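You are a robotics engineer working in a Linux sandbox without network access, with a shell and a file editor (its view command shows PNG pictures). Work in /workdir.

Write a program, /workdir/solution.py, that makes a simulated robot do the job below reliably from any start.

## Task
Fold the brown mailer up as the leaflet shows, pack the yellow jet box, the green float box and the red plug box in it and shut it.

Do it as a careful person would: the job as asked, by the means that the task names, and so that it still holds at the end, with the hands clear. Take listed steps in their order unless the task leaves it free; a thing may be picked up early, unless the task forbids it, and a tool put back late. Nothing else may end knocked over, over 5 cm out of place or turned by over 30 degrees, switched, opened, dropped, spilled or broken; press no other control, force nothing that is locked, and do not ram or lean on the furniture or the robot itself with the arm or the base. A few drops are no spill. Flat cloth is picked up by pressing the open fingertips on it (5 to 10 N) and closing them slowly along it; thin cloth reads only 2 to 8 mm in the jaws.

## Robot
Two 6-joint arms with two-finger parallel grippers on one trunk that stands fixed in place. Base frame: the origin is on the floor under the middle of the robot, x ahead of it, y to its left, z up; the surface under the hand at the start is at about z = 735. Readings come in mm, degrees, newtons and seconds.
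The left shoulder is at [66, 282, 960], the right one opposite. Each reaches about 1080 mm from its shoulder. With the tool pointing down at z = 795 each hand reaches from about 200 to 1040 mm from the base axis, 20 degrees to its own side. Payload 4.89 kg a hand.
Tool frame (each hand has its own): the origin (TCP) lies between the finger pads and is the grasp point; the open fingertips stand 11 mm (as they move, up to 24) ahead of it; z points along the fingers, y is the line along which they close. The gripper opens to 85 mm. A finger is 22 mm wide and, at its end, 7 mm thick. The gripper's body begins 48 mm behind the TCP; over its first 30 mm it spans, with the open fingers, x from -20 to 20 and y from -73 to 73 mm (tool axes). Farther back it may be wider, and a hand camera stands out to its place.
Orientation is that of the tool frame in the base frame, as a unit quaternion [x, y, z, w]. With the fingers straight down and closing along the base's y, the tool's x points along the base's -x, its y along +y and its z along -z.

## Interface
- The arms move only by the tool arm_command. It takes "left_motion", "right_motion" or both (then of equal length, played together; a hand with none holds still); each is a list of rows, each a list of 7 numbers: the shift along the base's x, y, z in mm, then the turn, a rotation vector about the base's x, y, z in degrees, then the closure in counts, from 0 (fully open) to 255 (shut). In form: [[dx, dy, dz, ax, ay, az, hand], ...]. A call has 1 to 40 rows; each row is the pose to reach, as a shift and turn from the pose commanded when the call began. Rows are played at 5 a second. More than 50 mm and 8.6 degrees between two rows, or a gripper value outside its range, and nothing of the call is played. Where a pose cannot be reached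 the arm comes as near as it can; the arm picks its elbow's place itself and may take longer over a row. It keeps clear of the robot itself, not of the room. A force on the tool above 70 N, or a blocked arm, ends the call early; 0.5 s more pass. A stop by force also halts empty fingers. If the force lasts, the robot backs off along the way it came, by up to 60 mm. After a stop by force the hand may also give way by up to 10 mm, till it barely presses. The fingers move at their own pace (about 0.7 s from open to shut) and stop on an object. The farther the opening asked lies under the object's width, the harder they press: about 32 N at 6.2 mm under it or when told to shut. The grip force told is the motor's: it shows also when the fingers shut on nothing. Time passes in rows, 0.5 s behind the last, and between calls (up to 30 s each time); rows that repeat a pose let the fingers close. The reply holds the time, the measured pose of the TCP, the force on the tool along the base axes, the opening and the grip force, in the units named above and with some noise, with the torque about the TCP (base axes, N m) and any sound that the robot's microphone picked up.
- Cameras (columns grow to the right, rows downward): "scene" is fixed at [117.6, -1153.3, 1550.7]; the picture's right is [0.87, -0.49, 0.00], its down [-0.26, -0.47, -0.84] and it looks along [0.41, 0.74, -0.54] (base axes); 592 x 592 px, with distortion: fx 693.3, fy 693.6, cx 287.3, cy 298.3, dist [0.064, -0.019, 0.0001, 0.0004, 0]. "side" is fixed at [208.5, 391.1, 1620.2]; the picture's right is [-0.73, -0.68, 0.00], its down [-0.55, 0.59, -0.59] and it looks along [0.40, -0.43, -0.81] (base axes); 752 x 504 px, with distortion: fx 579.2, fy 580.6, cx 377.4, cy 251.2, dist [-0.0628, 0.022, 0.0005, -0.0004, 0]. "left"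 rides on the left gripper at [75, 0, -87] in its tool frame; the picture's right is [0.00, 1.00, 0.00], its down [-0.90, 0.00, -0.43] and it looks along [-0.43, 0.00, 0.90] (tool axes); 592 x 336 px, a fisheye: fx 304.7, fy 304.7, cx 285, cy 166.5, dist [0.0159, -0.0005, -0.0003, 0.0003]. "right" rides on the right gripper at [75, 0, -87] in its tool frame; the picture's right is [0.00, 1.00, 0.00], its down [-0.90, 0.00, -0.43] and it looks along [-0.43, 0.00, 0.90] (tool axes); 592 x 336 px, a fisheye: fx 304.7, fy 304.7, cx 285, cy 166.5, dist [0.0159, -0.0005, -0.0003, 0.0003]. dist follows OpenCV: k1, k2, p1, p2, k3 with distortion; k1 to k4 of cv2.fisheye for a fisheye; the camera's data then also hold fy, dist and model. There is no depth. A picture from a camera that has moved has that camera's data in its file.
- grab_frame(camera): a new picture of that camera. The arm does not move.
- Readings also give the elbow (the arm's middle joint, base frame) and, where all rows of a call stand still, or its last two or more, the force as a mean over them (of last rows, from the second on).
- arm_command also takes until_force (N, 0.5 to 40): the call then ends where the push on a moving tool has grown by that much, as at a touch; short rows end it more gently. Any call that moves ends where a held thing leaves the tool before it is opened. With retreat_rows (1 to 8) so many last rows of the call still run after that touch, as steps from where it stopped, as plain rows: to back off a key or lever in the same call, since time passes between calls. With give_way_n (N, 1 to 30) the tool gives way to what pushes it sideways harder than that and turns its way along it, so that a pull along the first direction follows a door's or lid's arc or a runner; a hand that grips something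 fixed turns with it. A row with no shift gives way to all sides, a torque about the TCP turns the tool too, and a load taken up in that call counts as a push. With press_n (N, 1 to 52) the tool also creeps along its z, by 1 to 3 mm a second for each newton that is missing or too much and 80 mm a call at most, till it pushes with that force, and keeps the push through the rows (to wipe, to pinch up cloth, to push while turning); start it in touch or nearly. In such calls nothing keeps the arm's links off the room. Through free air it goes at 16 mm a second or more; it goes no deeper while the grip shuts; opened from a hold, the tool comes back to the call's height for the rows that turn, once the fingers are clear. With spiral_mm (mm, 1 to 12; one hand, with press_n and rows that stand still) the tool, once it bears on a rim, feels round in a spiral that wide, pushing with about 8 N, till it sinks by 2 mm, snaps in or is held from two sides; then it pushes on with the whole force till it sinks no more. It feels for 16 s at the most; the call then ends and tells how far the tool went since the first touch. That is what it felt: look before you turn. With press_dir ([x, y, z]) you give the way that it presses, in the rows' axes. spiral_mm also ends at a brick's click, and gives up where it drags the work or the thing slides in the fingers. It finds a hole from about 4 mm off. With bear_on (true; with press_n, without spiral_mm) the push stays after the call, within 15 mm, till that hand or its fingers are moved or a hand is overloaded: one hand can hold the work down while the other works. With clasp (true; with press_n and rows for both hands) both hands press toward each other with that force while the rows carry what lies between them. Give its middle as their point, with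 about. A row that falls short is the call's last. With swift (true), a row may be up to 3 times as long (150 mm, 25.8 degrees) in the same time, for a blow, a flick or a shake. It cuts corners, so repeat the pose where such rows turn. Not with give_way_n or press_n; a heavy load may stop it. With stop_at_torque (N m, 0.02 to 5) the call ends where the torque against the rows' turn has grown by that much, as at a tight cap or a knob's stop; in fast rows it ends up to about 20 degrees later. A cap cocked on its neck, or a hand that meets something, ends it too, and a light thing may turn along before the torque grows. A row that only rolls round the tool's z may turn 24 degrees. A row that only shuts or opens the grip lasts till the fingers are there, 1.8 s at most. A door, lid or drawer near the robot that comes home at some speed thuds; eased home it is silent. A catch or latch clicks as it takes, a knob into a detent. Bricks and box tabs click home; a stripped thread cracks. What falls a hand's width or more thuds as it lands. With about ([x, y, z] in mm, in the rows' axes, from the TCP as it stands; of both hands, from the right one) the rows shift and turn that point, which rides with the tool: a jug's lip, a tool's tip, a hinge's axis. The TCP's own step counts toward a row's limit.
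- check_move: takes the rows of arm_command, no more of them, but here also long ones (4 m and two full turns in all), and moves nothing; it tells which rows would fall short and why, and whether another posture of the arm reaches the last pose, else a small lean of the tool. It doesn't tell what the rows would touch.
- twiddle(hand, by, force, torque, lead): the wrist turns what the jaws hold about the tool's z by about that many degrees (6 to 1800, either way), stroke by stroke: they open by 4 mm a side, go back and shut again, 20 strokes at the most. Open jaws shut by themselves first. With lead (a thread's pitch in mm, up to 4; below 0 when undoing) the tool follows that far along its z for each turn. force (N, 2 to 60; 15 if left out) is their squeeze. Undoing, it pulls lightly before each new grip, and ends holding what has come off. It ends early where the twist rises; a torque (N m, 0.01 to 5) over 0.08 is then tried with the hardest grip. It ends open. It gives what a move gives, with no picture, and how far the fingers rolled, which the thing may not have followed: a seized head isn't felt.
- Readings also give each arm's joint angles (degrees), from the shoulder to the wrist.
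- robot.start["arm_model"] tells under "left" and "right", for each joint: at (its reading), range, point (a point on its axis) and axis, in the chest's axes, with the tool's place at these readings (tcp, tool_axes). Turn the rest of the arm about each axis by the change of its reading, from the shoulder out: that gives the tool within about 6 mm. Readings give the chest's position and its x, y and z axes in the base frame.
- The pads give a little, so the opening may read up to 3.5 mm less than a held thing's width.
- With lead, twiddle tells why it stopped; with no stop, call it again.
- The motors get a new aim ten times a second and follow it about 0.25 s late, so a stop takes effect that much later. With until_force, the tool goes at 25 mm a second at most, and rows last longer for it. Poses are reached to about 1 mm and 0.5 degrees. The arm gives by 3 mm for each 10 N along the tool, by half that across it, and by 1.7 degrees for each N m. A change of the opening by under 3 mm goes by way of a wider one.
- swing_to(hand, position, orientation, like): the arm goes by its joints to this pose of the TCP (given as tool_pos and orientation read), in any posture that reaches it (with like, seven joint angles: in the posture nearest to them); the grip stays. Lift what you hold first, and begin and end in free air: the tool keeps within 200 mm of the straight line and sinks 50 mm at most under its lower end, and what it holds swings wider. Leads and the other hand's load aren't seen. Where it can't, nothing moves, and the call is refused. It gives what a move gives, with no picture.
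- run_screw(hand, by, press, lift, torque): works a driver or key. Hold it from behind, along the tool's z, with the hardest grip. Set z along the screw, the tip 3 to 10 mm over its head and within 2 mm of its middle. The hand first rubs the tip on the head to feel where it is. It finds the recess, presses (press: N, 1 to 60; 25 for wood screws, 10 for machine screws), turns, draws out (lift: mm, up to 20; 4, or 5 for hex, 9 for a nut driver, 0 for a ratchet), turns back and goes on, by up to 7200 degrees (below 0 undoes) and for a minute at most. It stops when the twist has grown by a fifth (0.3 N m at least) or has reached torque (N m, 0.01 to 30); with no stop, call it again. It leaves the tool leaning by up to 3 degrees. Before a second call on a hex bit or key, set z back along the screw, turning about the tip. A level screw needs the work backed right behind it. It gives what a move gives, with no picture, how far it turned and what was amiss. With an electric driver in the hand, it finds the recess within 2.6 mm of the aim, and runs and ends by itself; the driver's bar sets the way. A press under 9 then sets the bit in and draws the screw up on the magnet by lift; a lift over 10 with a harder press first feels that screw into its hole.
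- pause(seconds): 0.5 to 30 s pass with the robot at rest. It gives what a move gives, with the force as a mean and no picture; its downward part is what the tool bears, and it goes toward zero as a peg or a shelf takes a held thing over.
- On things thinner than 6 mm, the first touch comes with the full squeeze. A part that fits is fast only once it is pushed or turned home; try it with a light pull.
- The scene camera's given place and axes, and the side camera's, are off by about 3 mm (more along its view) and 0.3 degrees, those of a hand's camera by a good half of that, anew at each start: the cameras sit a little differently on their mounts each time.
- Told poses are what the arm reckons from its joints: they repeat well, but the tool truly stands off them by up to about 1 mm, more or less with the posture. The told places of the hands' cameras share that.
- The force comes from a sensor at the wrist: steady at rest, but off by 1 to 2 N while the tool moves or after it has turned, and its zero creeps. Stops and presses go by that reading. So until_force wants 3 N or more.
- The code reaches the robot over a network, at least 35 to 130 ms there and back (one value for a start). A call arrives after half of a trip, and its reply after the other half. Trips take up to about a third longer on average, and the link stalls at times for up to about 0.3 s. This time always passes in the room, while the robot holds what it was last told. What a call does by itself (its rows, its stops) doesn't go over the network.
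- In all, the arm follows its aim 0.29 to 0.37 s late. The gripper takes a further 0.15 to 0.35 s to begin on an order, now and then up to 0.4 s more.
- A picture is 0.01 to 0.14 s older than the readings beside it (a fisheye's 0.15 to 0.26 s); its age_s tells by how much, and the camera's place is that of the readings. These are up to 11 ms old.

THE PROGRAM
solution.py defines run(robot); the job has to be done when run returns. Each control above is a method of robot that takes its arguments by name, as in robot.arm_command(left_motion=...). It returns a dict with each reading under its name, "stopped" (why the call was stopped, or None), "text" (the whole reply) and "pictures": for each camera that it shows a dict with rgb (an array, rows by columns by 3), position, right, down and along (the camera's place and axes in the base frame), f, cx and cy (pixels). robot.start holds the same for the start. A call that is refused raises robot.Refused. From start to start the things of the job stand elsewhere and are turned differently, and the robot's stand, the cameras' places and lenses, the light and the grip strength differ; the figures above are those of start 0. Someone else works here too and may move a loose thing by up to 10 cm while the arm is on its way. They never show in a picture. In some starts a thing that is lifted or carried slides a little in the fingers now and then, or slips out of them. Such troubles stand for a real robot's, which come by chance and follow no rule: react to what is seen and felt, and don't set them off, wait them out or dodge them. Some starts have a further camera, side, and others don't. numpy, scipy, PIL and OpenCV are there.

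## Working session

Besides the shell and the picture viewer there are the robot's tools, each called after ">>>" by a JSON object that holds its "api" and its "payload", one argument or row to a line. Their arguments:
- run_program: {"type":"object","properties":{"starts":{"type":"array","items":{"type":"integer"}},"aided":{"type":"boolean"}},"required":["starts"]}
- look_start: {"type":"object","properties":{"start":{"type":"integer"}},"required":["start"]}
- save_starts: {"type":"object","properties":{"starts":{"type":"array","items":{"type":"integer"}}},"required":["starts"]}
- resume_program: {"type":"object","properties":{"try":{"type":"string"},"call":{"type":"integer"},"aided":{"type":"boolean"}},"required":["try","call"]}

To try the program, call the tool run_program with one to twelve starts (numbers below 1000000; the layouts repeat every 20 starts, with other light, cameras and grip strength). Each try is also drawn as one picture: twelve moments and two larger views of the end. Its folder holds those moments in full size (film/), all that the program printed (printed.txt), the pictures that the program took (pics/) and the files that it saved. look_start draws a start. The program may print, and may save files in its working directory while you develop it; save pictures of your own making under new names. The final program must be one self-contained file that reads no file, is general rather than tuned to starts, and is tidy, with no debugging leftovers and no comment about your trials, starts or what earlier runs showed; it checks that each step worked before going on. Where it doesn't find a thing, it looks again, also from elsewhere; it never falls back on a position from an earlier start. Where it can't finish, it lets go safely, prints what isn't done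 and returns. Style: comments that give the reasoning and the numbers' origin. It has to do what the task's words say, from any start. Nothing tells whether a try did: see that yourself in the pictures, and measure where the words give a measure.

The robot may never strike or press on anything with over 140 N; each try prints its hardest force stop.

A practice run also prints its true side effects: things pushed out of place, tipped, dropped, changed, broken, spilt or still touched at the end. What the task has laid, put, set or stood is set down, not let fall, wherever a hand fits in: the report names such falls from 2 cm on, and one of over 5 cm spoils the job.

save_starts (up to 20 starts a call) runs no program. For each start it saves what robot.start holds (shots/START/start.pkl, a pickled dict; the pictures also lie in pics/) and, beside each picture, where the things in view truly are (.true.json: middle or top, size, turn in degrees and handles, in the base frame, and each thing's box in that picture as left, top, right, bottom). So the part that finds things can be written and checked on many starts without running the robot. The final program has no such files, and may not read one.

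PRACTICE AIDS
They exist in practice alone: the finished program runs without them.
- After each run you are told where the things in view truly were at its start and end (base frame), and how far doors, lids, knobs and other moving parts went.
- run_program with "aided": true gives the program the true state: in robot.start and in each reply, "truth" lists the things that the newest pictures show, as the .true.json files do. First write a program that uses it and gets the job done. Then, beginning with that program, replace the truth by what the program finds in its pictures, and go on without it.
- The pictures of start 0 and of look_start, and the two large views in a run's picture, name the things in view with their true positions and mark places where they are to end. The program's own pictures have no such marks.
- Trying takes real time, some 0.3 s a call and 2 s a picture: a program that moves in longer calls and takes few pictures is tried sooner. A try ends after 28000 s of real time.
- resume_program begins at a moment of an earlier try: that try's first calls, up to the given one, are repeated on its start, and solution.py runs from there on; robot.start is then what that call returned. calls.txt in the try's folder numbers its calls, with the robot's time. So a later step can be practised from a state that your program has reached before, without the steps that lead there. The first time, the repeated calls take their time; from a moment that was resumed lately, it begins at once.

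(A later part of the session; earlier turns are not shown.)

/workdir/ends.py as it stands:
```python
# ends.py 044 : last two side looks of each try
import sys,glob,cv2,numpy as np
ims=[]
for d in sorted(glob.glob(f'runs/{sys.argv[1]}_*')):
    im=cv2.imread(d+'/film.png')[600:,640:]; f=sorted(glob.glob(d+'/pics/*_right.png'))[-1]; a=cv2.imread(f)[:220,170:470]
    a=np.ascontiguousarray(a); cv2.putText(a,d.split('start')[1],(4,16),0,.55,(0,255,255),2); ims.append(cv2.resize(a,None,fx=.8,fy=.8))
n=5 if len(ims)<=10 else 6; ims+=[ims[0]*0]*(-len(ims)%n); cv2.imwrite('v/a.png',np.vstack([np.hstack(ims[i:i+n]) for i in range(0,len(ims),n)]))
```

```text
truly, parts that move: brown mailer left front ear turns from 90 (shut) to 0 (open) degrees: -0 at the start, -72.2 to 159 on the way, 89.5 at the end; brown mailer left inner wall turns from 90 (shut) to 0 (open) degrees: 0 at the start, 0 to 109.7 on the way, 87.4 at the end; brown mailer left wall top turns from 90 (shut) to 0 (open) degrees: 0 at the start, -0.8 to 92.9 on the way, 91.9 at the end; brown mailer right front ear turns from 90 (shut) to 0 (open) degrees: -0 at the start, -72.2 to 160.5 on the way, 89.5 at the end; brown mailer left outer wall turns from 90 (shut) to 0 (open) degrees: -0 at the start, -0 to 90.4 on the way, 89.6 at the end; brown mailer right inner wall turns from 90 (shut) to 0 (open) degrees: 0 at the start, 0 to 109.4 on the way, 88.7 at the end; brown mailer right wall top turns from 90 (shut) to 0 (open) degrees: 0 at the start, -0.8 to 90.9 on the way, 90.7 at the end; brown mailer right outer wall turns from 90 (shut) to 0 (open) degrees: -0 at the start, -0 to 90.4 on the way, 89.6 at the end
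The mailer is folded, packed and shut.

start 2005: the program ran to its end; ended at 606 s after 310 calls; force stops 0; side effects: none; picture: runs/051_start2005/film.png
truly, at the start (base frame, mm): brown mailer middle [621.0, 161.0, 736.0], turned -134.0 degrees; yellow jet box middle [486.0, 317.0, 743.0], turned -45.0 degrees; brown mailer inside top [624.0, 158.0, 738.0], turned -134.0 degrees; green float box middle [640.0, 396.0, 747.0], turned -118.0 degrees; red plug box middle [552.0, -269.0, 746.0], turned 122.0 degrees; brown mailer right back ear middle [606.0, 23.0, 736.0], turned to 0.0 degrees (shut 90.0, open 0.0); brown mailer right lid wing middle [673.0, -32.0, 736.0], turned to 0.0 degrees (shut 90.0, open 0.0); brown mailer right inner wall middle [487.0, 23.0, 736.0], turned to 0.0 degrees (shut 90.0, open 0.0); brown mailer right wall top middle [511.0, 49.0, 736.0], turned to 0.0 degrees (shut 90.0, open 0.0); brown mailer right outer wall middle [537.0, 74.0, 736.0], turned to -0.0 degrees (shut 90.0, open 0.0); brown mailer left front ear middle [637.0, 298.0, 736.0], turned to -0.0 degrees (shut 90.0, open 0.0); brown mailer front wall middle [560.0, 221.0, 736.0], turned to 0.0 degrees (shut 90.0, open 0.0); mailer leaflet middle [741.0, -347.0, 868.0], turned -89.0 degrees; brown mailer lid middle [744.0, 40.0, 736.0], turned to -0.0 degrees (shut 90.0, open 0.0); brown mailer back wall middle [683.0, 100.0, 736.0], turned to -0.0 degrees (shut 90.0, open 0.0); brown mailer left outer wall middle [706.0, 247.0, 736.0], turned to -0.0 degrees (shut 90.0, open 0.0)
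truly, at the end (base frame, mm): brown mailer middle [474.0, 97.0, 736.0], turned -94.0 degrees; yellow jet box middle [478.0, 114.0, 746.0], turned -5.0 degrees; brown mailer inside top [478.0, 96.0, 738.0], turned -94.0 degrees; green float box middle [478.0, 113.0, 767.0], turned 175.0 degrees; red plug box middle [474.0, 64.0, 749.0], turned 174.0 degrees; brown mailer left wall top middle [481.0, 182.0, 801.0], turned to 92.9 degrees (shut 90.0, open 0.0); brown mailer right wall top middle [468.0, 12.0, 801.0], turned to 91.4 degrees (shut 90.0, open 0.0); brown mailer left outer wall middle [481.0, 185.0, 769.0], turned to 89.6 degrees (shut 90.0, open 0.0); brown mailer left lid wing middle [484.0, 173.0, 775.0], turned to 90.9 degrees (shut 90.0, open 0.0); brown mailer right outer wall middle [467.0, 8.0, 769.0], turned to 89.6 degrees (shut 90.0, open 0.0); brown mailer left inner wall middle [480.0, 178.0, 769.0], turned to 86.4 degrees (shut 90.0, open 0.0); brown mailer left front ear middle [451.0, 184.0, 768.0], turned to 89.5 degrees (shut 90.0, open 0.0); brown mailer right lid wing middle [472.0, 20.0, 775.0], turned to 90.4 degrees (shut 90.0, open 0.0); brown mailer left back ear middle [511.0, 179.0, 768.0], turned to 89.5 degrees (shut 90.0, open 0.0); brown mailer right front ear middle [438.0, 14.0, 768.0], turned to 89.5 degrees (shut 90.0, open 0.0); brown mailer right inner wall middle [468.0, 16.0, 769.0], turned to 88.0 degrees (shut 90.0, open 0.0)
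truly, parts that move: brown mailer right back ear turns from 90 (shut) to 0 (open) degrees: 0 at the start, -74.7 to 154.6 on the way, 89.5 at the end; brown mailer right lid wing turns from 90 (shut) to 0 (open) degrees: 0 at the start, 0 to 159.9 on the way, 90.4 at the end; brown mailer right inner wall turns from 90 (shut) to 0 (open) degrees: 0 at the start, 0 to 130.6 on the way, 88 at the end; brown mailer right wall top turns from 90 (shut) to 0 (open) degrees: 0 at the start, -0.9 to 92.2 on the way, 91.4 at the end; brown mailer right outer wall turns from 90 (shut) to 0 (open) degrees: -0 at the start, -0 to 90.4 on the way, 89.6 at the end; brown mailer left front ear turns from 90 (shut) to 0 (open) degrees: -0 at the start, -73.6 to 160.2 on the way, 89.5 at the end; brown mailer front wall turns from 90 (shut) to 0 (open) degrees: 0 at the start, 0 to 161.7 on the way, 89.9 at the end; brown mailer lid turns from 90 (shut) to 0 (open) degrees: -0 at the start, -44.2 to 93.6 on the way, 93.6 at the end
The mailer is folded, packed and shut.

start 2007: the program ran to its end; ended at 819 s after 388 calls; force stops 0; side effects: none; picture: runs/051_start2007/film.png
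truly, at the start (base frame, mm): brown mailer middle [640.0, -17.0, 736.0], turned 141.0 degrees; yellow jet box middle [795.0, 95.0, 743.0], turned -68.0 degrees; brown mailer inside top [638.0, -20.0, 738.0], turned 141.0 degrees; green float box middle [558.0, 214.0, 747.0], turned -175.0 degrees; red plug box middle [554.0, -410.0, 746.0], turned -62.0 degrees; mailer leaflet middle [833.0, -444.0, 868.0], turned -88.0 degrees; brown mailer right front ear middle [609.0, 118.0, 736.0], turned to -0.0 degrees (shut 90.0, open 0.0); brown mailer front wall middle [694.0, 50.0, 736.0], turned to 0.0 degrees (shut 90.0, open 0.0); brown mailer left lid wing middle [611.0, -214.0, 736.0], turned to 0.0 degrees (shut 90.0, open 0.0); brown mailer right wall top middle [518.0, 81.0, 736.0], turned to 0.0 degrees (shut 90.0, open 0.0); brown mailer right outer wall middle [546.0, 59.0, 736.0], turned to -0.0 degrees (shut 90.0, open 0.0); brown mailer right inner wall middle [490.0, 103.0, 736.0], turned to 0.0 degrees (shut 90.0, open 0.0); brown mailer left back ear middle [671.0, -151.0, 736.0], turned to 0.0 degrees (shut 90.0, open 0.0); brown mailer tuck flap middle [482.0, -214.0, 736.0], turned to -0.0 degrees (shut 90.0, open 0.0); brown mailer lid middle [533.0, -151.0, 736.0], turned to -0.0 degrees (shut 90.0, open 0.0); brown mailer left front ear middle [778.0, -19.0, 736.0], turned to -0.0 degrees (shut 90.0, open 0.0)
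truly, at the end (base frame, mm): brown mailer middle [528.0, -5.0, 736.0], turned -92.0 degrees; yellow jet box middle [533.0, 13.0, 746.0], turned -2.0 degrees; brown mailer inside top [532.0, -5.0, 738.0], turned -92.0 degrees; green float box middle [533.0, 13.0, 767.0], turned 178.0 degrees; red plug box middle [530.0, -34.0, 749.0], turned -2.0 degrees; brown mailer right wall top middle [525.0, -90.0, 801.0], turned to 92.8 degrees (shut 90.0, open 0.0); brown mailer left wall top middle [532.0, 80.0, 801.0], turned to 91.8 degrees (shut 90.0, open 0.0); brown mailer right outer wall middle [525.0, -93.0, 769.0], turned to 89.6 degrees (shut 90.0, open 0.0); brown mailer left outer wall middle [532.0, 84.0, 769.0], turned to 89.6 degrees (shut 90.0, open 0.0); brown mailer right lid wing middle [531.0, -82.0, 775.0], turned to 90.7 degrees (shut 90.0, open 0.0); brown mailer left lid wing middle [537.0, 72.0, 775.0], turned to 90.8 degrees (shut 90.0, open 0.0); brown mailer right inner wall middle [525.0, -86.0, 769.0], turned to 86.6 degrees (shut 90.0, open 0.0); brown mailer right front ear middle [495.0, -89.0, 768.0], turned to 89.5 degrees (shut 90.0, open 0.0); brown mailer left inner wall middle [532.0, 76.0, 769.0], turned to 87.5 degrees (shut 90.0, open 0.0); brown mailer left front ear middle [502.0, 81.0, 768.0], turned to 89.5 degrees (shut 90.0, open 0.0); brown mailer right back ear middle [556.0, -91.0, 769.0], turned to 89.5 degrees (shut 90.0, open 0.0)
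truly, parts that move: brown mailer right front ear turns from 90 (shut) to 0 (open) degrees: -0 at the start, -74.1 to 161.8 on the way, 89.5 at the end; brown mailer front wall turns from 90 (shut) to 0 (open) degrees: 0 at the start, 0 to 161.8 on the way, 89.9 at the end; brown mailer left lid wing turns from 90 (shut) to 0 (open) degrees: 0 at the start, 0 to 160.3 on the way, 90.8 at the end; brown mailer right wall top turns from 90 (shut) to 0 (open) degrees: 0 at the start, -0.9 to 94.8 on the way, 92.8 at the end; brown mailer right outer wall turns from 90 (shut) to 0 (open) degrees: -0 at the start, -0.1 to 90.4 on the way, 89.6 at the end; brown mailer right inner wall turns from 90 (shut) to 0 (open) degrees: 0 at the start, 0 to 101.4 on the way, 86.6 at the end; brown mailer left back ear turns from 90 (shut) to 0 (open) degrees: 0 at the start, -69.8 to 156.5 on the way, 89.5 at the end; brown mailer tuck flap turns from 90 (shut) to 0 (open) degrees: -0 at the start, -11 to 118.7 on the way, 84.1 at the end
The mailer is folded, packed and shut.

start 2009: the program ran to its end; ended at 811 s after 396 calls; force stops 0; side effects: none; picture: runs/051_start2009/film.png
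truly, at the start (base frame, mm): brown mailer middle [748.0, 52.0, 736.0], turned 130.0 degrees; yellow jet box middle [554.0, 302.0, 743.0], turned 82.0 degrees; brown mailer inside top [745.0, 50.0, 738.0], turned 130.0 degrees; green float box middle [672.0, 425.0, 747.0], turned -128.0 degrees; red plug box middle [562.0, -338.0, 746.0], turned 147.0 degrees; brown mailer tuck flap middle [553.0, -109.0, 736.0], turned to -0.0 degrees (shut 90.0, open 0.0); brown mailer lid middle [616.0, -57.0, 736.0], turned to -0.0 degrees (shut 90.0, open 0.0); brown mailer left lid wing middle [680.0, -135.0, 736.0], turned to 0.0 degrees (shut 90.0, open 0.0); brown mailer right lid wing middle [551.0, 21.0, 736.0], turned to 0.0 degrees (shut 90.0, open 0.0); brown mailer right inner wall middle [625.0, 200.0, 736.0], turned to 0.0 degrees (shut 90.0, open 0.0); brown mailer back wall middle [681.0, -3.0, 736.0], turned to -0.0 degrees (shut 90.0, open 0.0); brown mailer right wall top middle [648.0, 173.0, 736.0], turned to 0.0 degrees (shut 90.0, open 0.0); brown mailer right front ear middle [744.0, 190.0, 736.0], turned to -0.0 degrees (shut 90.0, open 0.0); brown mailer left back ear middle [752.0, -86.0, 736.0], turned to 0.0 degrees (shut 90.0, open 0.0); brown mailer right back ear middle [613.0, 82.0, 736.0], turned to 0.0 degrees (shut 90.0, open 0.0); brown mailer right outer wall middle [671.0, 146.0, 736.0], turned to -0.0 degrees (shut 90.0, open 0.0)
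truly, at the end (base frame, mm): brown mailer middle [561.0, 49.0, 736.0], turned -90.0 degrees; yellow jet box middle [564.0, 65.0, 746.0], turned 0.0 degrees; brown mailer inside top [565.0, 49.0, 738.0], turned -90.0 degrees; green float box middle [565.0, 66.0, 767.0], turned -180.0 degrees; red plug box middle [563.0, 19.0, 749.0], turned -180.0 degrees; brown mailer left wall top middle [562.0, 134.0, 801.0], turned to 92.1 degrees (shut 90.0, open 0.0); brown mailer right wall top middle [561.0, -36.0, 801.0], turned to 92.3 degrees (shut 90.0, open 0.0); brown mailer left outer wall middle [562.0, 137.0, 769.0], turned to 89.6 degrees (shut 90.0, open 0.0); brown mailer right outer wall middle [561.0, -40.0, 769.0], turned to 89.6 degrees (shut 90.0, open 0.0); brown mailer left lid wing middle [564.0, 125.0, 775.0], turned to 91.0 degrees (shut 90.0, open 0.0); brown mailer right lid wing middle [563.0, -28.0, 775.0], turned to 89.7 degrees (shut 90.0, open 0.0); brown mailer left inner wall middle [562.0, 130.0, 769.0], turned to 87.3 degrees (shut 90.0, open 0.0); brown mailer left front ear middle [531.0, 134.0, 768.0], turned to 89.5 degrees (shut 90.0, open 0.0); brown mailer right front ear middle [530.0, -36.0, 768.0], turned to 89.5 degrees (shut 90.0, open 0.0); brown mailer right inner wall middle [561.0, -33.0, 769.0], turned to 87.1 degrees (shut 90.0, open 0.0); brown mailer left back ear middle [592.0, 134.0, 768.0], turned to 89.5 degrees (shut 90.0, open 0.0)
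truly, parts that move: brown mailer tuck flap turns from 90 (shut) to 0 (open) degrees: -0 at the start, -11.5 to 120.6 on the way, 86.9 at the end; brown mailer lid turns from 90 (shut) to 0 (open) degrees: -0 at the start, -44.4 to 92.6 on the way, 92.6 at the end; brown mailer left lid wing turns from 90 (shut) to 0 (open) degrees: 0 at the start, 0 to 160.8 on the way, 91 at the end; brown mailer right lid wing turns from 90 (shut) to 0 (open) degrees: 0 at the start, 0 to 158.4 on the way, 89.7 at the end; brown mailer right inner wall turns from 90 (shut) to 0 (open) degrees: 0 at the start, 0 to 132.7 on the way, 87.1 at the end; brown mailer back wall turns from 90 (shut) to 0 (open) degrees: -0 at the start, -0 to 160.7 on the way, 89.9 at the end; brown mailer right wall top turns from 90 (shut) to 0 (open) degrees: 0 at the start, -0.9 to 92.7 on the way, 92.3 at the end; brown mailer right front ear turns from 90 (shut) to 0 (open) degrees: -0 at the start, -70.7 to 159.1 on the way, 89.5 at the end
Could not pack the red plug box: stopped in row 9 (right hand): the held thing left the tool; the commanded pose is now the measured one
Could not pack the green float box: stopped in row 23 (left hand): the held thing left the tool; the commanded pose is now the measured one
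The mailer is folded, packed and shut.

start 2013: the program ran to its end; ended at 618 s after 303 calls; force stops 0; side effects: none; picture: runs/051_start2013/film.png
truly, at the start (base frame, mm): brown mailer middle [701.0, 120.0, 736.0], turned -88.0 degrees; yellow jet box middle [756.0, 440.0, 743.0], turned -6.0 degrees; brown mailer inside top [705.0, 120.0, 738.0], turned -88.0 degrees; green float box middle [600.0, 438.0, 747.0], turned 171.0 degrees; red plug box middle [612.0, -331.0, 746.0], turned -159.0 degrees; brown mailer left inner wall middle [696.0, 312.0, 736.0], turned to 0.0 degrees (shut 90.0, open 0.0); brown mailer left wall top middle [697.0, 277.0, 736.0], turned to 0.0 degrees (shut 90.0, open 0.0); brown mailer right front ear middle [620.0, 9.0, 736.0], turned to -0.0 degrees (shut 90.0, open 0.0); brown mailer right inner wall middle [707.0, -72.0, 736.0], turned to 0.0 degrees (shut 90.0, open 0.0); brown mailer right wall top middle [706.0, -37.0, 736.0], turned to 0.0 degrees (shut 90.0, open 0.0); brown mailer left outer wall middle [698.0, 241.0, 736.0], turned to -0.0 degrees (shut 90.0, open 0.0); brown mailer right outer wall middle [705.0, -1.0, 736.0], turned to -0.0 degrees (shut 90.0, open 0.0); brown mailer left front ear middle [613.0, 226.0, 736.0], turned to -0.0 degrees (shut 90.0, open 0.0); brown mailer left back ear middle [783.0, 231.0, 736.0], turned to 0.0 degrees (shut 90.0, open 0.0); brown mailer front wall middle [615.0, 117.0, 736.0], turned to 0.0 degrees (shut 90.0, open 0.0); brown mailer right back ear middle [790.0, 14.0, 736.0], turned to 0.0 degrees (shut 90.0, open 0.0)
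truly, at the end (base frame, mm): brown mailer middle [602.0, 203.0, 736.0], turned -89.0 degrees; yellow jet box middle [604.0, 220.0, 746.0], turned 1.0 degrees; brown mailer inside top [606.0, 203.0, 738.0], turned -89.0 degrees; green float box middle [605.0, 220.0, 767.0], turned -179.0 degrees; red plug box middle [608.0, 174.0, 749.0], turned -179.0 degrees; brown mailer left wall top middle [600.0, 288.0, 801.0], turned to 93.3 degrees (shut 90.0, open 0.0); brown mailer right wall top middle [604.0, 118.0, 801.0], turned to 91.8 degrees (shut 90.0, open 0.0); brown mailer left outer wall middle [600.0, 291.0, 769.0], turned to 89.6 degrees (shut 90.0, open 0.0); brown mailer right outer wall middle [604.0, 114.0, 769.0], turned to 89.6 degrees (shut 90.0, open 0.0); brown mailer left lid wing middle [602.0, 279.0, 775.0], turned to 91.2 degrees (shut 90.0, open 0.0); brown mailer right lid wing middle [606.0, 126.0, 775.0], turned to 90.3 degrees (shut 90.0, open 0.0); brown mailer left front ear middle [570.0, 287.0, 768.0], turned to 89.5 degrees (shut 90.0, open 0.0); brown mailer left inner wall middle [600.0, 284.0, 769.0], turned to 86.1 degrees (shut 90.0, open 0.0); brown mailer right front ear middle [574.0, 117.0, 768.0], turned to 89.5 degrees (shut 90.0, open 0.0); brown mailer right inner wall middle [604.0, 121.0, 769.0], turned to 87.5 degrees (shut 90.0, open 0.0); brown mailer left back ear middle [630.0, 289.0, 767.0], turned to 89.5 degrees (shut 90.0, open 0.0)
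truly, parts that move: brown mailer left inner wall turns from 90 (shut) to 0 (open) degrees: 0 at the start, 0 to 109.8 on the way, 86.1 at the end; brown mailer left wall top turns from 90 (shut) to 0 (open) degrees: 0 at the start, -0.8 to 94.4 on the way, 93.3 at the end; brown mailer right front ear turns from 90 (shut) to 0 (open) degrees: -0 at the start, -58.4 to 161.3 on the way, 89.5 at the end; brown mailer right inner wall turns from 90 (shut) to 0 (open) degrees: 0 at the start, 0 to 135.3 on the way, 87.5 at the end; brown mailer right wall top turns from 90 (shut) to 0 (open) degrees: 0 at the start, -0.8 to 92.1 on the way, 91.8 at the end; brown mailer left outer wall turns from 90 (shut) to 0 (open) degrees: -0 at the start, -0 to 90.4 on the way, 89.6 at the end; brown mailer right outer wall turns from 90 (shut) to 0 (open) degrees: -0 at the start, -0 to 90.4 on the way, 89.6 at the end; brown mailer left front ear turns from 90 (shut) to 0 (open) degrees: -0 at the start, -58.4 to 157.2 on the way, 89.5 at the end
The mailer is folded, packed and shut.

start 2014: the program ran to its end; ended at 508 s after 249 calls; force stops 0; side effects: none; picture: runs/051_start2014/film.png
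truly, at the start (base frame, mm): brown mailer middle [510.0, 83.0, 736.0], turned -90.0 degrees; yellow jet box middle [510.0, 402.0, 743.0], turned -81.0 degrees; brown mailer inside top [514.0, 83.0, 738.0], turned -90.0 degrees; green float box middle [678.0, 319.0, 747.0], turned -146.0 degrees; red plug box middle [494.0, -287.0, 746.0], turned -45.0 degrees; brown mailer right lid wing middle [682.0, -17.0, 736.0], turned to 0.0 degrees (shut 90.0, open 0.0); brown mailer right back ear middle [595.0, -25.0, 736.0], turned to 0.0 degrees (shut 90.0, open 0.0); mailer leaflet middle [747.0, -348.0, 868.0], turned -91.0 degrees; brown mailer right inner wall middle [510.0, -109.0, 736.0], turned to 0.0 degrees (shut 90.0, open 0.0); brown mailer right wall top middle [510.0, -74.0, 736.0], turned to 0.0 degrees (shut 90.0, open 0.0); brown mailer left inner wall middle [509.0, 275.0, 736.0], turned to 0.0 degrees (shut 90.0, open 0.0); brown mailer right outer wall middle [510.0, -38.0, 736.0], turned to -0.0 degrees (shut 90.0, open 0.0); brown mailer lid middle [681.0, 84.0, 736.0], turned to -0.0 degrees (shut 90.0, open 0.0); brown mailer left wall top middle [509.0, 240.0, 736.0], turned to 0.0 degrees (shut 90.0, open 0.0); brown mailer back wall middle [597.0, 83.0, 736.0], turned to -0.0 degrees (shut 90.0, open 0.0); brown mailer tuck flap middle [763.0, 84.0, 736.0], turned to -0.0 degrees (shut 90.0, open 0.0)
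truly, at the end (base frame, mm): brown mailer middle [512.0, 84.0, 736.0], turned -88.0 degrees; yellow jet box middle [515.0, 102.0, 746.0], turned 2.0 degrees; brown mailer inside top [516.0, 84.0, 738.0], turned -88.0 degrees; green float box middle [516.0, 102.0, 767.0], turned -178.0 degrees; red plug box middle [517.0, 49.0, 749.0], turned 1.0 degrees; brown mailer left wall top middle [509.0, 169.0, 801.0], turned to 92.1 degrees (shut 90.0, open 0.0); brown mailer right wall top middle [514.0, -1.0, 801.0], turned to 92.5 degrees (shut 90.0, open 0.0); brown mailer left outer wall middle [509.0, 172.0, 769.0], turned to 89.6 degrees (shut 90.0, open 0.0); brown mailer right outer wall middle [514.0, -5.0, 769.0], turned to 89.6 degrees (shut 90.0, open 0.0); brown mailer left lid wing middle [511.0, 161.0, 775.0], turned to 89.7 degrees (shut 90.0, open 0.0); brown mailer right lid wing middle [516.0, 7.0, 775.0], turned to 90.5 degrees (shut 90.0, open 0.0); brown mailer left front ear middle [479.0, 168.0, 768.0], turned to 89.5 degrees (shut 90.0, open 0.0); brown mailer left inner wall middle [509.0, 165.0, 769.0], turned to 87.3 degrees (shut 90.0, open 0.0); brown mailer right front ear middle [484.0, -2.0, 768.0], turned to 89.5 degrees (shut 90.0, open 0.0); brown mailer right inner wall middle [514.0, 2.0, 769.0], turned to 86.9 degrees (shut 90.0, open 0.0); brown mailer left back ear middle [539.0, 170.0, 767.0], turned to 89.5 degrees (shut 90.0, open 0.0)
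truly, parts that move: brown mailer right lid wing turns from 90 (shut) to 0 (open) degrees: 0 at the start, 0 to 160 on the way, 90.5 at the end; brown mailer right back ear turns from 90 (shut) to 0 (open) degrees: 0 at the start, -73.9 to 155.6 on the way, 89.5 at the end; brown mailer right inner wall turns from 90 (shut) to 0 (open) degrees: 0 at the start, 0 to 135.2 on the way, 86.9 at the end; brown mailer right wall top turns from 90 (shut) to 0 (open) degrees: 0 at the start, -0.8 to 92.9 on the way, 92.5 at the end; brown mailer left inner wall turns from 90 (shut) to 0 (open) degrees: 0 at the start, 0 to 135.3 on the way, 87.3 at the end; brown mailer right outer wall turns from 90 (shut) to 0 (open) degrees: -0 at the start, -0 to 90.4 on the way, 89.6 at the end; brown mailer lid turns from 90 (shut) to 0 (open) degrees: -0 at the start, -44.4 to 92 on the way, 92 at the end; brown mailer left wall top turns from 90 (shut) to 0 (open) degrees: 0 at the start, -0.9 to 93.2 on the way, 92.1 at the end
The mailer is folded, packed and shut.

start 2016: the program ran to its end; ended at 571 s after 287 calls; force stops 0; side effects: none; picture: runs/051_start2016/film.png
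truly, at the start (base frame, mm): brown mailer middle [649.0, 125.0, 736.0], turned -82.0 degrees; yellow jet box middle [675.0, 502.0, 743.0], turned 157.0 degrees; brown mailer inside top [653.0, 125.0, 738.0], turned -82.0 degrees; green float box middle [550.0, 420.0, 747.0], turned -153.0 degrees; red plug box middle [565.0, -117.0, 746.0], turned -165.0 degrees; brown mailer right inner wall middle [675.0, -65.0, 736.0], turned to 0.0 degrees (shut 90.0, open 0.0); brown mailer left inner wall middle [623.0, 315.0, 736.0], turned to 0.0 degrees (shut 90.0, open 0.0); brown mailer right wall top middle [670.0, -31.0, 736.0], turned to 0.0 degrees (shut 90.0, open 0.0); brown mailer right front ear middle [579.0, 6.0, 736.0], turned to -0.0 degrees (shut 90.0, open 0.0); brown mailer right outer wall middle [665.0, 5.0, 736.0], turned to -0.0 degrees (shut 90.0, open 0.0); brown mailer left wall top middle [628.0, 280.0, 736.0], turned to 0.0 degrees (shut 90.0, open 0.0); brown mailer left front ear middle [550.0, 221.0, 736.0], turned to -0.0 degrees (shut 90.0, open 0.0); brown mailer left outer wall middle [633.0, 245.0, 736.0], turned to -0.0 degrees (shut 90.0, open 0.0); brown mailer right back ear middle [748.0, 29.0, 736.0], turned to 0.0 degrees (shut 90.0, open 0.0); brown mailer front wall middle [564.0, 113.0, 736.0], turned to 0.0 degrees (shut 90.0, open 0.0); mailer leaflet middle [845.0, -286.0, 868.0], turned -88.0 degrees
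truly, at the end (base frame, mm): brown mailer middle [576.0, 151.0, 736.0], turned -87.0 degrees; yellow jet box middle [577.0, 167.0, 746.0], turned -178.0 degrees; brown mailer inside top [580.0, 151.0, 738.0], turned -87.0 degrees; green float box middle [577.0, 167.0, 767.0], turned -178.0 degrees; red plug box middle [579.0, 121.0, 749.0], turned -178.0 degrees; brown mailer left wall top middle [572.0, 236.0, 801.0], turned to 93.5 degrees (shut 90.0, open 0.0); brown mailer right wall top middle [579.0, 65.0, 801.0], turned to 92.3 degrees (shut 90.0, open 0.0); brown mailer left outer wall middle [572.0, 239.0, 769.0], turned to 89.6 degrees (shut 90.0, open 0.0); brown mailer right outer wall middle [579.0, 62.0, 769.0], turned to 89.6 degrees (shut 90.0, open 0.0); brown mailer left lid wing middle [577.0, 227.0, 775.0], turned to 90.4 degrees (shut 90.0, open 0.0); brown mailer right lid wing middle [583.0, 74.0, 775.0], turned to 89.9 degrees (shut 90.0, open 0.0); brown mailer left inner wall middle [572.0, 232.0, 769.0], turned to 85.9 degrees (shut 90.0, open 0.0); brown mailer left front ear middle [542.0, 234.0, 768.0], turned to 89.5 degrees (shut 90.0, open 0.0); brown mailer right front ear middle [549.0, 64.0, 768.0], turned to 89.5 degrees (shut 90.0, open 0.0); brown mailer right inner wall middle [579.0, 69.0, 769.0], turned to 87.1 degrees (shut 90.0, open 0.0); brown mailer left back ear middle [603.0, 237.0, 768.0], turned to 89.5 degrees (shut 90.0, open 0.0)
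truly, parts that move: brown mailer right inner wall turns from 90 (shut) to 0 (open) degrees: 0 at the start, 0 to 110 on the way, 87.1 at the end; brown mailer left inner wall turns from 90 (shut) to 0 (open) degrees: 0 at the start, 0 to 102.2 on the way, 85.9 at the end; brown mailer right wall top turns from 90 (shut) to 0 (open) degrees: 0 at the start, -0.7 to 94.4 on the way, 92.3 at the end; brown mailer right front ear turns from 90 (shut) to 0 (open) degrees: -0 at the start, -71.8 to 159.9 on the way, 89.5 at the end; brown mailer right outer wall turns from 90 (shut) to 0 (open) degrees: -0 at the start, -0 to 90.4 on the way, 89.6 at the end; brown mailer left wall top turns from 90 (shut) to 0 (open) degrees: 0 at the start, -0.9 to 95.6 on the way, 93.5 at the end; brown mailer left front ear turns from 90 (shut) to 0 (open) degrees: -0 at the start, -71.8 to 159.3 on the way, 89.5 at the end; brown mailer left outer wall turns from 90 (shut) to 0 (open) degrees: -0 at the start, -0 to 90.4 on the way, 89.6 at the end
The mailer is folded, packed and shut.

start 2018: the program ran to its end; ended at 641 s after 298 calls; force stops 0; side effects: none; picture: runs/051_start2018/film.png
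truly, at the start (base frame, mm): brown mailer middle [550.0, -152.0, 736.0], turned -76.0 degrees; yellow jet box middle [514.0, 236.0, 743.0], turned -92.0 degrees; brown mailer inside top [554.0, -151.0, 738.0], turned -76.0 degrees; green float box middle [727.0, 135.0, 747.0], turned -3.0 degrees; red plug box middle [524.0, -465.0, 746.0], turned 140.0 degrees; brown mailer left inner wall middle [502.0, 34.0, 736.0], turned to 0.0 degrees (shut 90.0, open 0.0); brown mailer left wall top middle [511.0, 0.0, 736.0], turned to 0.0 degrees (shut 90.0, open 0.0); brown mailer left outer wall middle [520.0, -35.0, 736.0], turned to -0.0 degrees (shut 90.0, open 0.0); brown mailer left back ear middle [605.0, -26.0, 736.0], turned to 0.0 degrees (shut 90.0, open 0.0); brown mailer left lid wing middle [691.0, -12.0, 736.0], turned to 0.0 degrees (shut 90.0, open 0.0); brown mailer right inner wall middle [598.0, -338.0, 736.0], turned to 0.0 degrees (shut 90.0, open 0.0); brown mailer right wall top middle [589.0, -304.0, 736.0], turned to 0.0 degrees (shut 90.0, open 0.0); brown mailer left front ear middle [440.0, -68.0, 736.0], turned to -0.0 degrees (shut 90.0, open 0.0); mailer leaflet middle [795.0, -492.0, 868.0], turned -89.0 degrees; brown mailer right front ear middle [495.0, -279.0, 736.0], turned to -0.0 degrees (shut 90.0, open 0.0); brown mailer right outer wall middle [580.0, -270.0, 736.0], turned to -0.0 degrees (shut 90.0, open 0.0)
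truly, at the end (base frame, mm): brown mailer middle [478.0, -67.0, 736.0], turned -88.0 degrees; yellow jet box middle [480.0, -51.0, 746.0], turned -177.0 degrees; brown mailer inside top [482.0, -67.0, 738.0], turned -88.0 degrees; green float box middle [480.0, -50.0, 767.0], turned 3.0 degrees; red plug box middle [482.0, -97.0, 749.0], turned -177.0 degrees; brown mailer left wall top middle [475.0, 18.0, 801.0], turned to 92.9 degrees (shut 90.0, open 0.0); brown mailer right wall top middle [482.0, -152.0, 801.0], turned to 93.0 degrees (shut 90.0, open 0.0); brown mailer left outer wall middle [474.0, 21.0, 769.0], turned to 89.6 degrees (shut 90.0, open 0.0); brown mailer left lid wing middle [476.0, 10.0, 775.0], turned to 90.4 degrees (shut 90.0, open 0.0); brown mailer right outer wall middle [482.0, -156.0, 769.0], turned to 89.6 degrees (shut 90.0, open 0.0); brown mailer left front ear middle [444.0, 17.0, 768.0], turned to 89.5 degrees (shut 90.0, open 0.0); brown mailer left inner wall middle [475.0, 14.0, 769.0], turned to 86.5 degrees (shut 90.0, open 0.0); brown mailer right lid wing middle [483.0, -144.0, 775.0], turned to 89.9 degrees (shut 90.0, open 0.0); brown mailer right front ear middle [451.0, -153.0, 768.0], turned to 89.5 degrees (shut 90.0, open 0.0); brown mailer right inner wall middle [481.0, -148.0, 769.0], turned to 86.3 degrees (shut 90.0, open 0.0); brown mailer left back ear middle [504.0, 19.0, 767.0], turned to 89.5 degrees (shut 90.0, open 0.0)
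truly, parts that move: brown mailer left inner wall turns from 90 (shut) to 0 (open) degrees: 0 at the start, 0 to 132.8 on the way, 86.5 at the end; brown mailer left wall top turns from 90 (shut) to 0 (open) degrees: 0 at the start, 0 to 93.1 on the way, 92.9 at the end; brown mailer left outer wall turns from 90 (shut) to 0 (open) degrees: -0 at the start, -0 to 90.4 on the way, 89.6 at the end; brown mailer left back ear turns from 90 (shut) to 0 (open) degrees: 0 at the start, -73.4 to 155.2 on the way, 89.5 at the end; brown mailer left lid wing turns from 90 (shut) to 0 (open) degrees: 0 at the start, 0 to 159.6 on the way, 90.4 at the end; brown mailer right inner wall turns from 90 (shut) to 0 (open) degrees: 0 at the start, 0 to 135.5 on the way, 86.3 at the end; brown mailer right wall top turns from 90 (shut) to 0 (open) degrees: 0 at the start, -1 to 94.5 on the way, 93 at the end; brown mailer left front ear turns from 90 (shut) to 0 (open) degrees: -0 at the start, -74.3 to 158.4 on the way, 89.5 at the end
The mailer is folded, packed and shut.

start 2019: the program ran to its end; ended at 614 s after 297 calls; force stops 0; side effects: none; picture: runs/051_start2019/film.png
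truly, at the start (base frame, mm): brown mailer middle [644.0, -53.0, 736.0], turned -87.0 degrees; yellow jet box middle [722.0, 230.0, 743.0], turned 161.0 degrees; brown mailer inside top [648.0, -53.0, 738.0], turned -87.0 degrees; green float box middle [859.0, 140.0, 747.0], turned 47.0 degrees; red plug box middle [689.0, -352.0, 746.0], turned 159.0 degrees; brown mailer left inner wall middle [634.0, 139.0, 736.0], turned to 0.0 degrees (shut 90.0, open 0.0); brown mailer right inner wall middle [654.0, -245.0, 736.0], turned to 0.0 degrees (shut 90.0, open 0.0); brown mailer left wall top middle [636.0, 103.0, 736.0], turned to 0.0 degrees (shut 90.0, open 0.0); brown mailer right wall top middle [652.0, -210.0, 736.0], turned to 0.0 degrees (shut 90.0, open 0.0); mailer leaflet middle [925.0, -431.0, 868.0], turned -90.0 degrees; brown mailer left outer wall middle [637.0, 68.0, 736.0], turned to -0.0 degrees (shut 90.0, open 0.0); brown mailer right outer wall middle [650.0, -174.0, 736.0], turned to -0.0 degrees (shut 90.0, open 0.0); brown mailer left front ear middle [553.0, 51.0, 736.0], turned to -0.0 degrees (shut 90.0, open 0.0); brown mailer right back ear middle [734.0, -158.0, 736.0], turned to 0.0 degrees (shut 90.0, open 0.0); brown mailer right front ear middle [564.0, -166.0, 736.0], turned to -0.0 degrees (shut 90.0, open 0.0); brown mailer left back ear middle [723.0, 60.0, 736.0], turned to 0.0 degrees (shut 90.0, open 0.0)
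truly, at the end (base frame, mm): brown mailer middle [611.0, 93.0, 736.0], turned -87.0 degrees; yellow jet box middle [614.0, 110.0, 746.0], turned -177.0 degrees; brown mailer inside top [615.0, 93.0, 738.0], turned -87.0 degrees; green float box middle [613.0, 111.0, 767.0], turned 3.0 degrees; red plug box middle [615.0, 64.0, 749.0], turned -177.0 degrees; brown mailer left wall top middle [607.0, 178.0, 801.0], turned to 93.2 degrees (shut 90.0, open 0.0); brown mailer right wall top middle [616.0, 8.0, 801.0], turned to 92.7 degrees (shut 90.0, open 0.0); brown mailer left outer wall middle [607.0, 181.0, 769.0], turned to 89.6 degrees (shut 90.0, open 0.0); brown mailer left lid wing middle [610.0, 169.0, 775.0], turned to 91.6 degrees (shut 90.0, open 0.0); brown mailer left inner wall middle [608.0, 174.0, 769.0], turned to 86.2 degrees (shut 90.0, open 0.0); brown mailer left front ear middle [577.0, 176.0, 768.0], turned to 89.5 degrees (shut 90.0, open 0.0); brown mailer right outer wall middle [616.0, 4.0, 769.0], turned to 89.6 degrees (shut 90.0, open 0.0); brown mailer left back ear middle [637.0, 179.0, 768.0], turned to 89.5 degrees (shut 90.0, open 0.0); brown mailer right lid wing middle [618.0, 16.0, 775.0], turned to 89.5 degrees (shut 90.0, open 0.0); brown mailer right inner wall middle [615.0, 12.0, 769.0], turned to 86.7 degrees (shut 90.0, open 0.0); brown mailer right front ear middle [586.0, 6.0, 768.0], turned to 89.5 degrees (shut 90.0, open 0.0)
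truly, parts that move: brown mailer left inner wall turns from 90 (shut) to 0 (open) degrees: 0 at the start, 0 to 136 on the way, 86.2 at the end; brown mailer right inner wall turns from 90 (shut) to 0 (open) degrees: 0 at the start, 0 to 110.3 on the way, 86.7 at the end; brown mailer left wall top turns from 90 (shut) to 0 (open) degrees: 0 at the start, -0.8 to 94.4 on the way, 93.2 at the end; brown mailer right wall top turns from 90 (shut) to 0 (open) degrees: 0 at the start, -0.8 to 93.6 on the way, 92.7 at the end; brown mailer left outer wall turns from 90 (shut) to 0 (open) degrees: -0 at the start, -0 to 90.4 on the way, 89.6 at the end; brown mailer right outer wall turns from 90 (shut) to 0 (open) degrees: -0 at the start, -0 to 90.4 on the way, 89.6 at the end; brown mailer left front ear turns from 90 (shut) to 0 (open) degrees: -0 at the start, -72.5 to 159.8 on the way, 89.5 at the end; brown mailer right back ear turns from 90 (shut) to 0 (open) degrees: 0 at the start, -72.5 to 154.8 on the way, 89.5 at the end
The mailer is folded, packed and shut.

start 2008: the program ran to its end; ended at 602 s after 291 calls; force stops 0; side effects: none; picture: runs/051_start2008/film.png
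truly, at the start (base frame, mm): brown mailer middle [612.0, -107.0, 736.0], turned -86.0 degrees; yellow jet box middle [626.0, 184.0, 743.0], turned -65.0 degrees; brown mailer inside top [616.0, -106.0, 738.0], turned -86.0 degrees; green float box middle [832.0, 306.0, 747.0], turned 103.0 degrees; red plug box middle [571.0, -453.0, 746.0], turned 82.0 degrees; brown mailer right inner wall middle [625.0, -298.0, 736.0], turned to 0.0 degrees (shut 90.0, open 0.0); brown mailer right wall top middle [623.0, -263.0, 736.0], turned to 0.0 degrees (shut 90.0, open 0.0); brown mailer right front ear middle [535.0, -221.0, 736.0], turned to -0.0 degrees (shut 90.0, open 0.0); brown mailer right outer wall middle [620.0, -227.0, 736.0], turned to -0.0 degrees (shut 90.0, open 0.0); brown mailer right back ear middle [704.0, -210.0, 736.0], turned to 0.0 degrees (shut 90.0, open 0.0); brown mailer front wall middle [526.0, -112.0, 736.0], turned to 0.0 degrees (shut 90.0, open 0.0); brown mailer left inner wall middle [600.0, 85.0, 736.0], turned to 0.0 degrees (shut 90.0, open 0.0); brown mailer back wall middle [699.0, -101.0, 736.0], turned to -0.0 degrees (shut 90.0, open 0.0); brown mailer right lid wing middle [790.0, -196.0, 736.0], turned to 0.0 degrees (shut 90.0, open 0.0); brown mailer left wall top middle [602.0, 50.0, 736.0], turned to 0.0 degrees (shut 90.0, open 0.0); mailer leaflet middle [853.0, -481.0, 868.0], turned -93.0 degrees
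truly, at the end (base frame, mm): brown mailer middle [563.0, -4.0, 736.0], turned -89.0 degrees; yellow jet box middle [566.0, 13.0, 746.0], turned 1.0 degrees; brown mailer inside top [567.0, -4.0, 738.0], turned -89.0 degrees; red plug box middle [566.0, -31.0, 749.0], turned 1.0 degrees; brown mailer left wall top middle [562.0, 81.0, 801.0], turned to 92.7 degrees (shut 90.0, open 0.0); brown mailer right wall top middle [565.0, -90.0, 801.0], turned to 91.8 degrees (shut 90.0, open 0.0); brown mailer left outer wall middle [562.0, 84.0, 769.0], turned to 89.6 degrees (shut 90.0, open 0.0); brown mailer right outer wall middle [565.0, -93.0, 769.0], turned to 89.6 degrees (shut 90.0, open 0.0); brown mailer left lid wing middle [565.0, 73.0, 775.0], turned to 89.3 degrees (shut 90.0, open 0.0); brown mailer right lid wing middle [568.0, -80.0, 775.0], turned to 91.8 degrees (shut 90.0, open 0.0); brown mailer left front ear middle [532.0, 80.0, 768.0], turned to 89.5 degrees (shut 90.0, open 0.0); brown mailer left inner wall middle [562.0, 77.0, 769.0], turned to 86.6 degrees (shut 90.0, open 0.0); brown mailer right inner wall middle [565.0, -86.0, 769.0], turned to 87.5 degrees (shut 90.0, open 0.0); brown mailer right front ear middle [535.0, -90.0, 768.0], turned to 89.5 degrees (shut 90.0, open 0.0); brown mailer left back ear middle [592.0, 81.0, 768.0], turned to 89.5 degrees (shut 90.0, open 0.0); brown mailer right back ear middle [595.0, -89.0, 768.0], turned to 89.5 degrees (shut 90.0, open 0.0)
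truly, parts that move: brown mailer right inner wall turns from 90 (shut) to 0 (open) degrees: 0 at the start, 0 to 128.8 on the way, 87.5 at the end; brown mailer right wall top turns from 90 (shut) to 0 (open) degrees: 0 at the start, -0.9 to 92.3 on the way, 91.8 at the end; brown mailer right front ear turns from 90 (shut) to 0 (open) degrees: -0 at the start, -71.8 to 159.5 on the way, 89.5 at the end; brown mailer right outer wall turns from 90 (shut) to 0 (open) degrees: -0 at the start, -0 to 90.4 on the way, 89.6 at the end; brown mailer right back ear turns from 90 (shut) to 0 (open) degrees: 0 at the start, -71.8 to 156.4 on the way, 89.5 at the end; brown mailer front wall turns from 90 (shut) to 0 (open) degrees: 0 at the start, 0 to 161.2 on the way, 90.1 at the end; brown mailer left inner wall turns from 90 (shut) to 0 (open) degrees: 0 at the start, 0 to 133.9 on the way, 86.6 at the end; brown mailer back wall turns from 90 (shut) to 0 (open) degrees: -0 at the start, -0 to 161.1 on the way, 89.2 at the end
The mailer is folded, packed and shut.
```

```bash
cd /workdir; python3 ends.py 051; ls runs/051_start2008/pics/*.png | tail -22 | tr '\n' ' '; cat mont.py
```

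```text
runs/051_start2008/pics/230_right.png runs/051_start2008/pics/234_right.png runs/051_start2008/pics/244_left.png runs/051_start2008/pics/245_right.png runs/051_start2008/pics/248_left.png runs/051_start2008/pics/253_left.png runs/051_start2008/pics/262_left.png runs/051_start2008/pics/263_right.png runs/051_start2008/pics/267_left.png runs/051_start2008/pics/271_left.png runs/051_start2008/pics/281_left.png runs/051_start2008/pics/282_right.png runs/051_start2008/pics/293_left.png runs/051_start2008/pics/294_right.png runs/051_start2008/pics/305_left.png runs/051_start2008/pics/306_right.png runs/051_start2008/pics/317_left.png runs/051_start2008/pics/318_right.png runs/051_start2008/pics/331_left.png runs/051_start2008/pics/332_right.png runs/051_start2008/pics/334_left.png runs/051_start2008/pics/335_right.png import cv2,numpy as np,glob,sys
# mont.py run scale cols pattern...
d=sorted(glob.glob(f'runs/{sys.argv[1]}*'))[-1]; sc=float(sys.argv[2]); nc=int(sys.argv[3])
fs=[f for p in sys.argv[4:] for f in sorted(glob.glob(f'{d}/pics/{p}.png')) if '/000_' not in f]
ims=[]
for f in fs:
    im=cv2.resize(cv2.imread(f),None,fx=sc,fy=sc,interpolation=cv2.INTER_AREA if sc<1 else cv2.INTER_CUBIC); cv2.putText(im,f.split('/')[-1][:-4],(3,14),0,.5,(0,255,255)); ims.append(im)
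rows=[]
for i in range(0,len(ims),nc):
    r=ims[i:i+nc]; H=max(x.shape[0] for x in r); rows.append(np.hstack([np.pad(x,((0,H-x.shape[0]),(0,0),(0,0))) for x in r]))
Wd=max(r.shape[1] for r in rows); cv2.imwrite('v/a.png',np.vstack([np.pad(r,((0,0),(0,Wd-r.shape[1]),(0,0))) for r in rows]))
```

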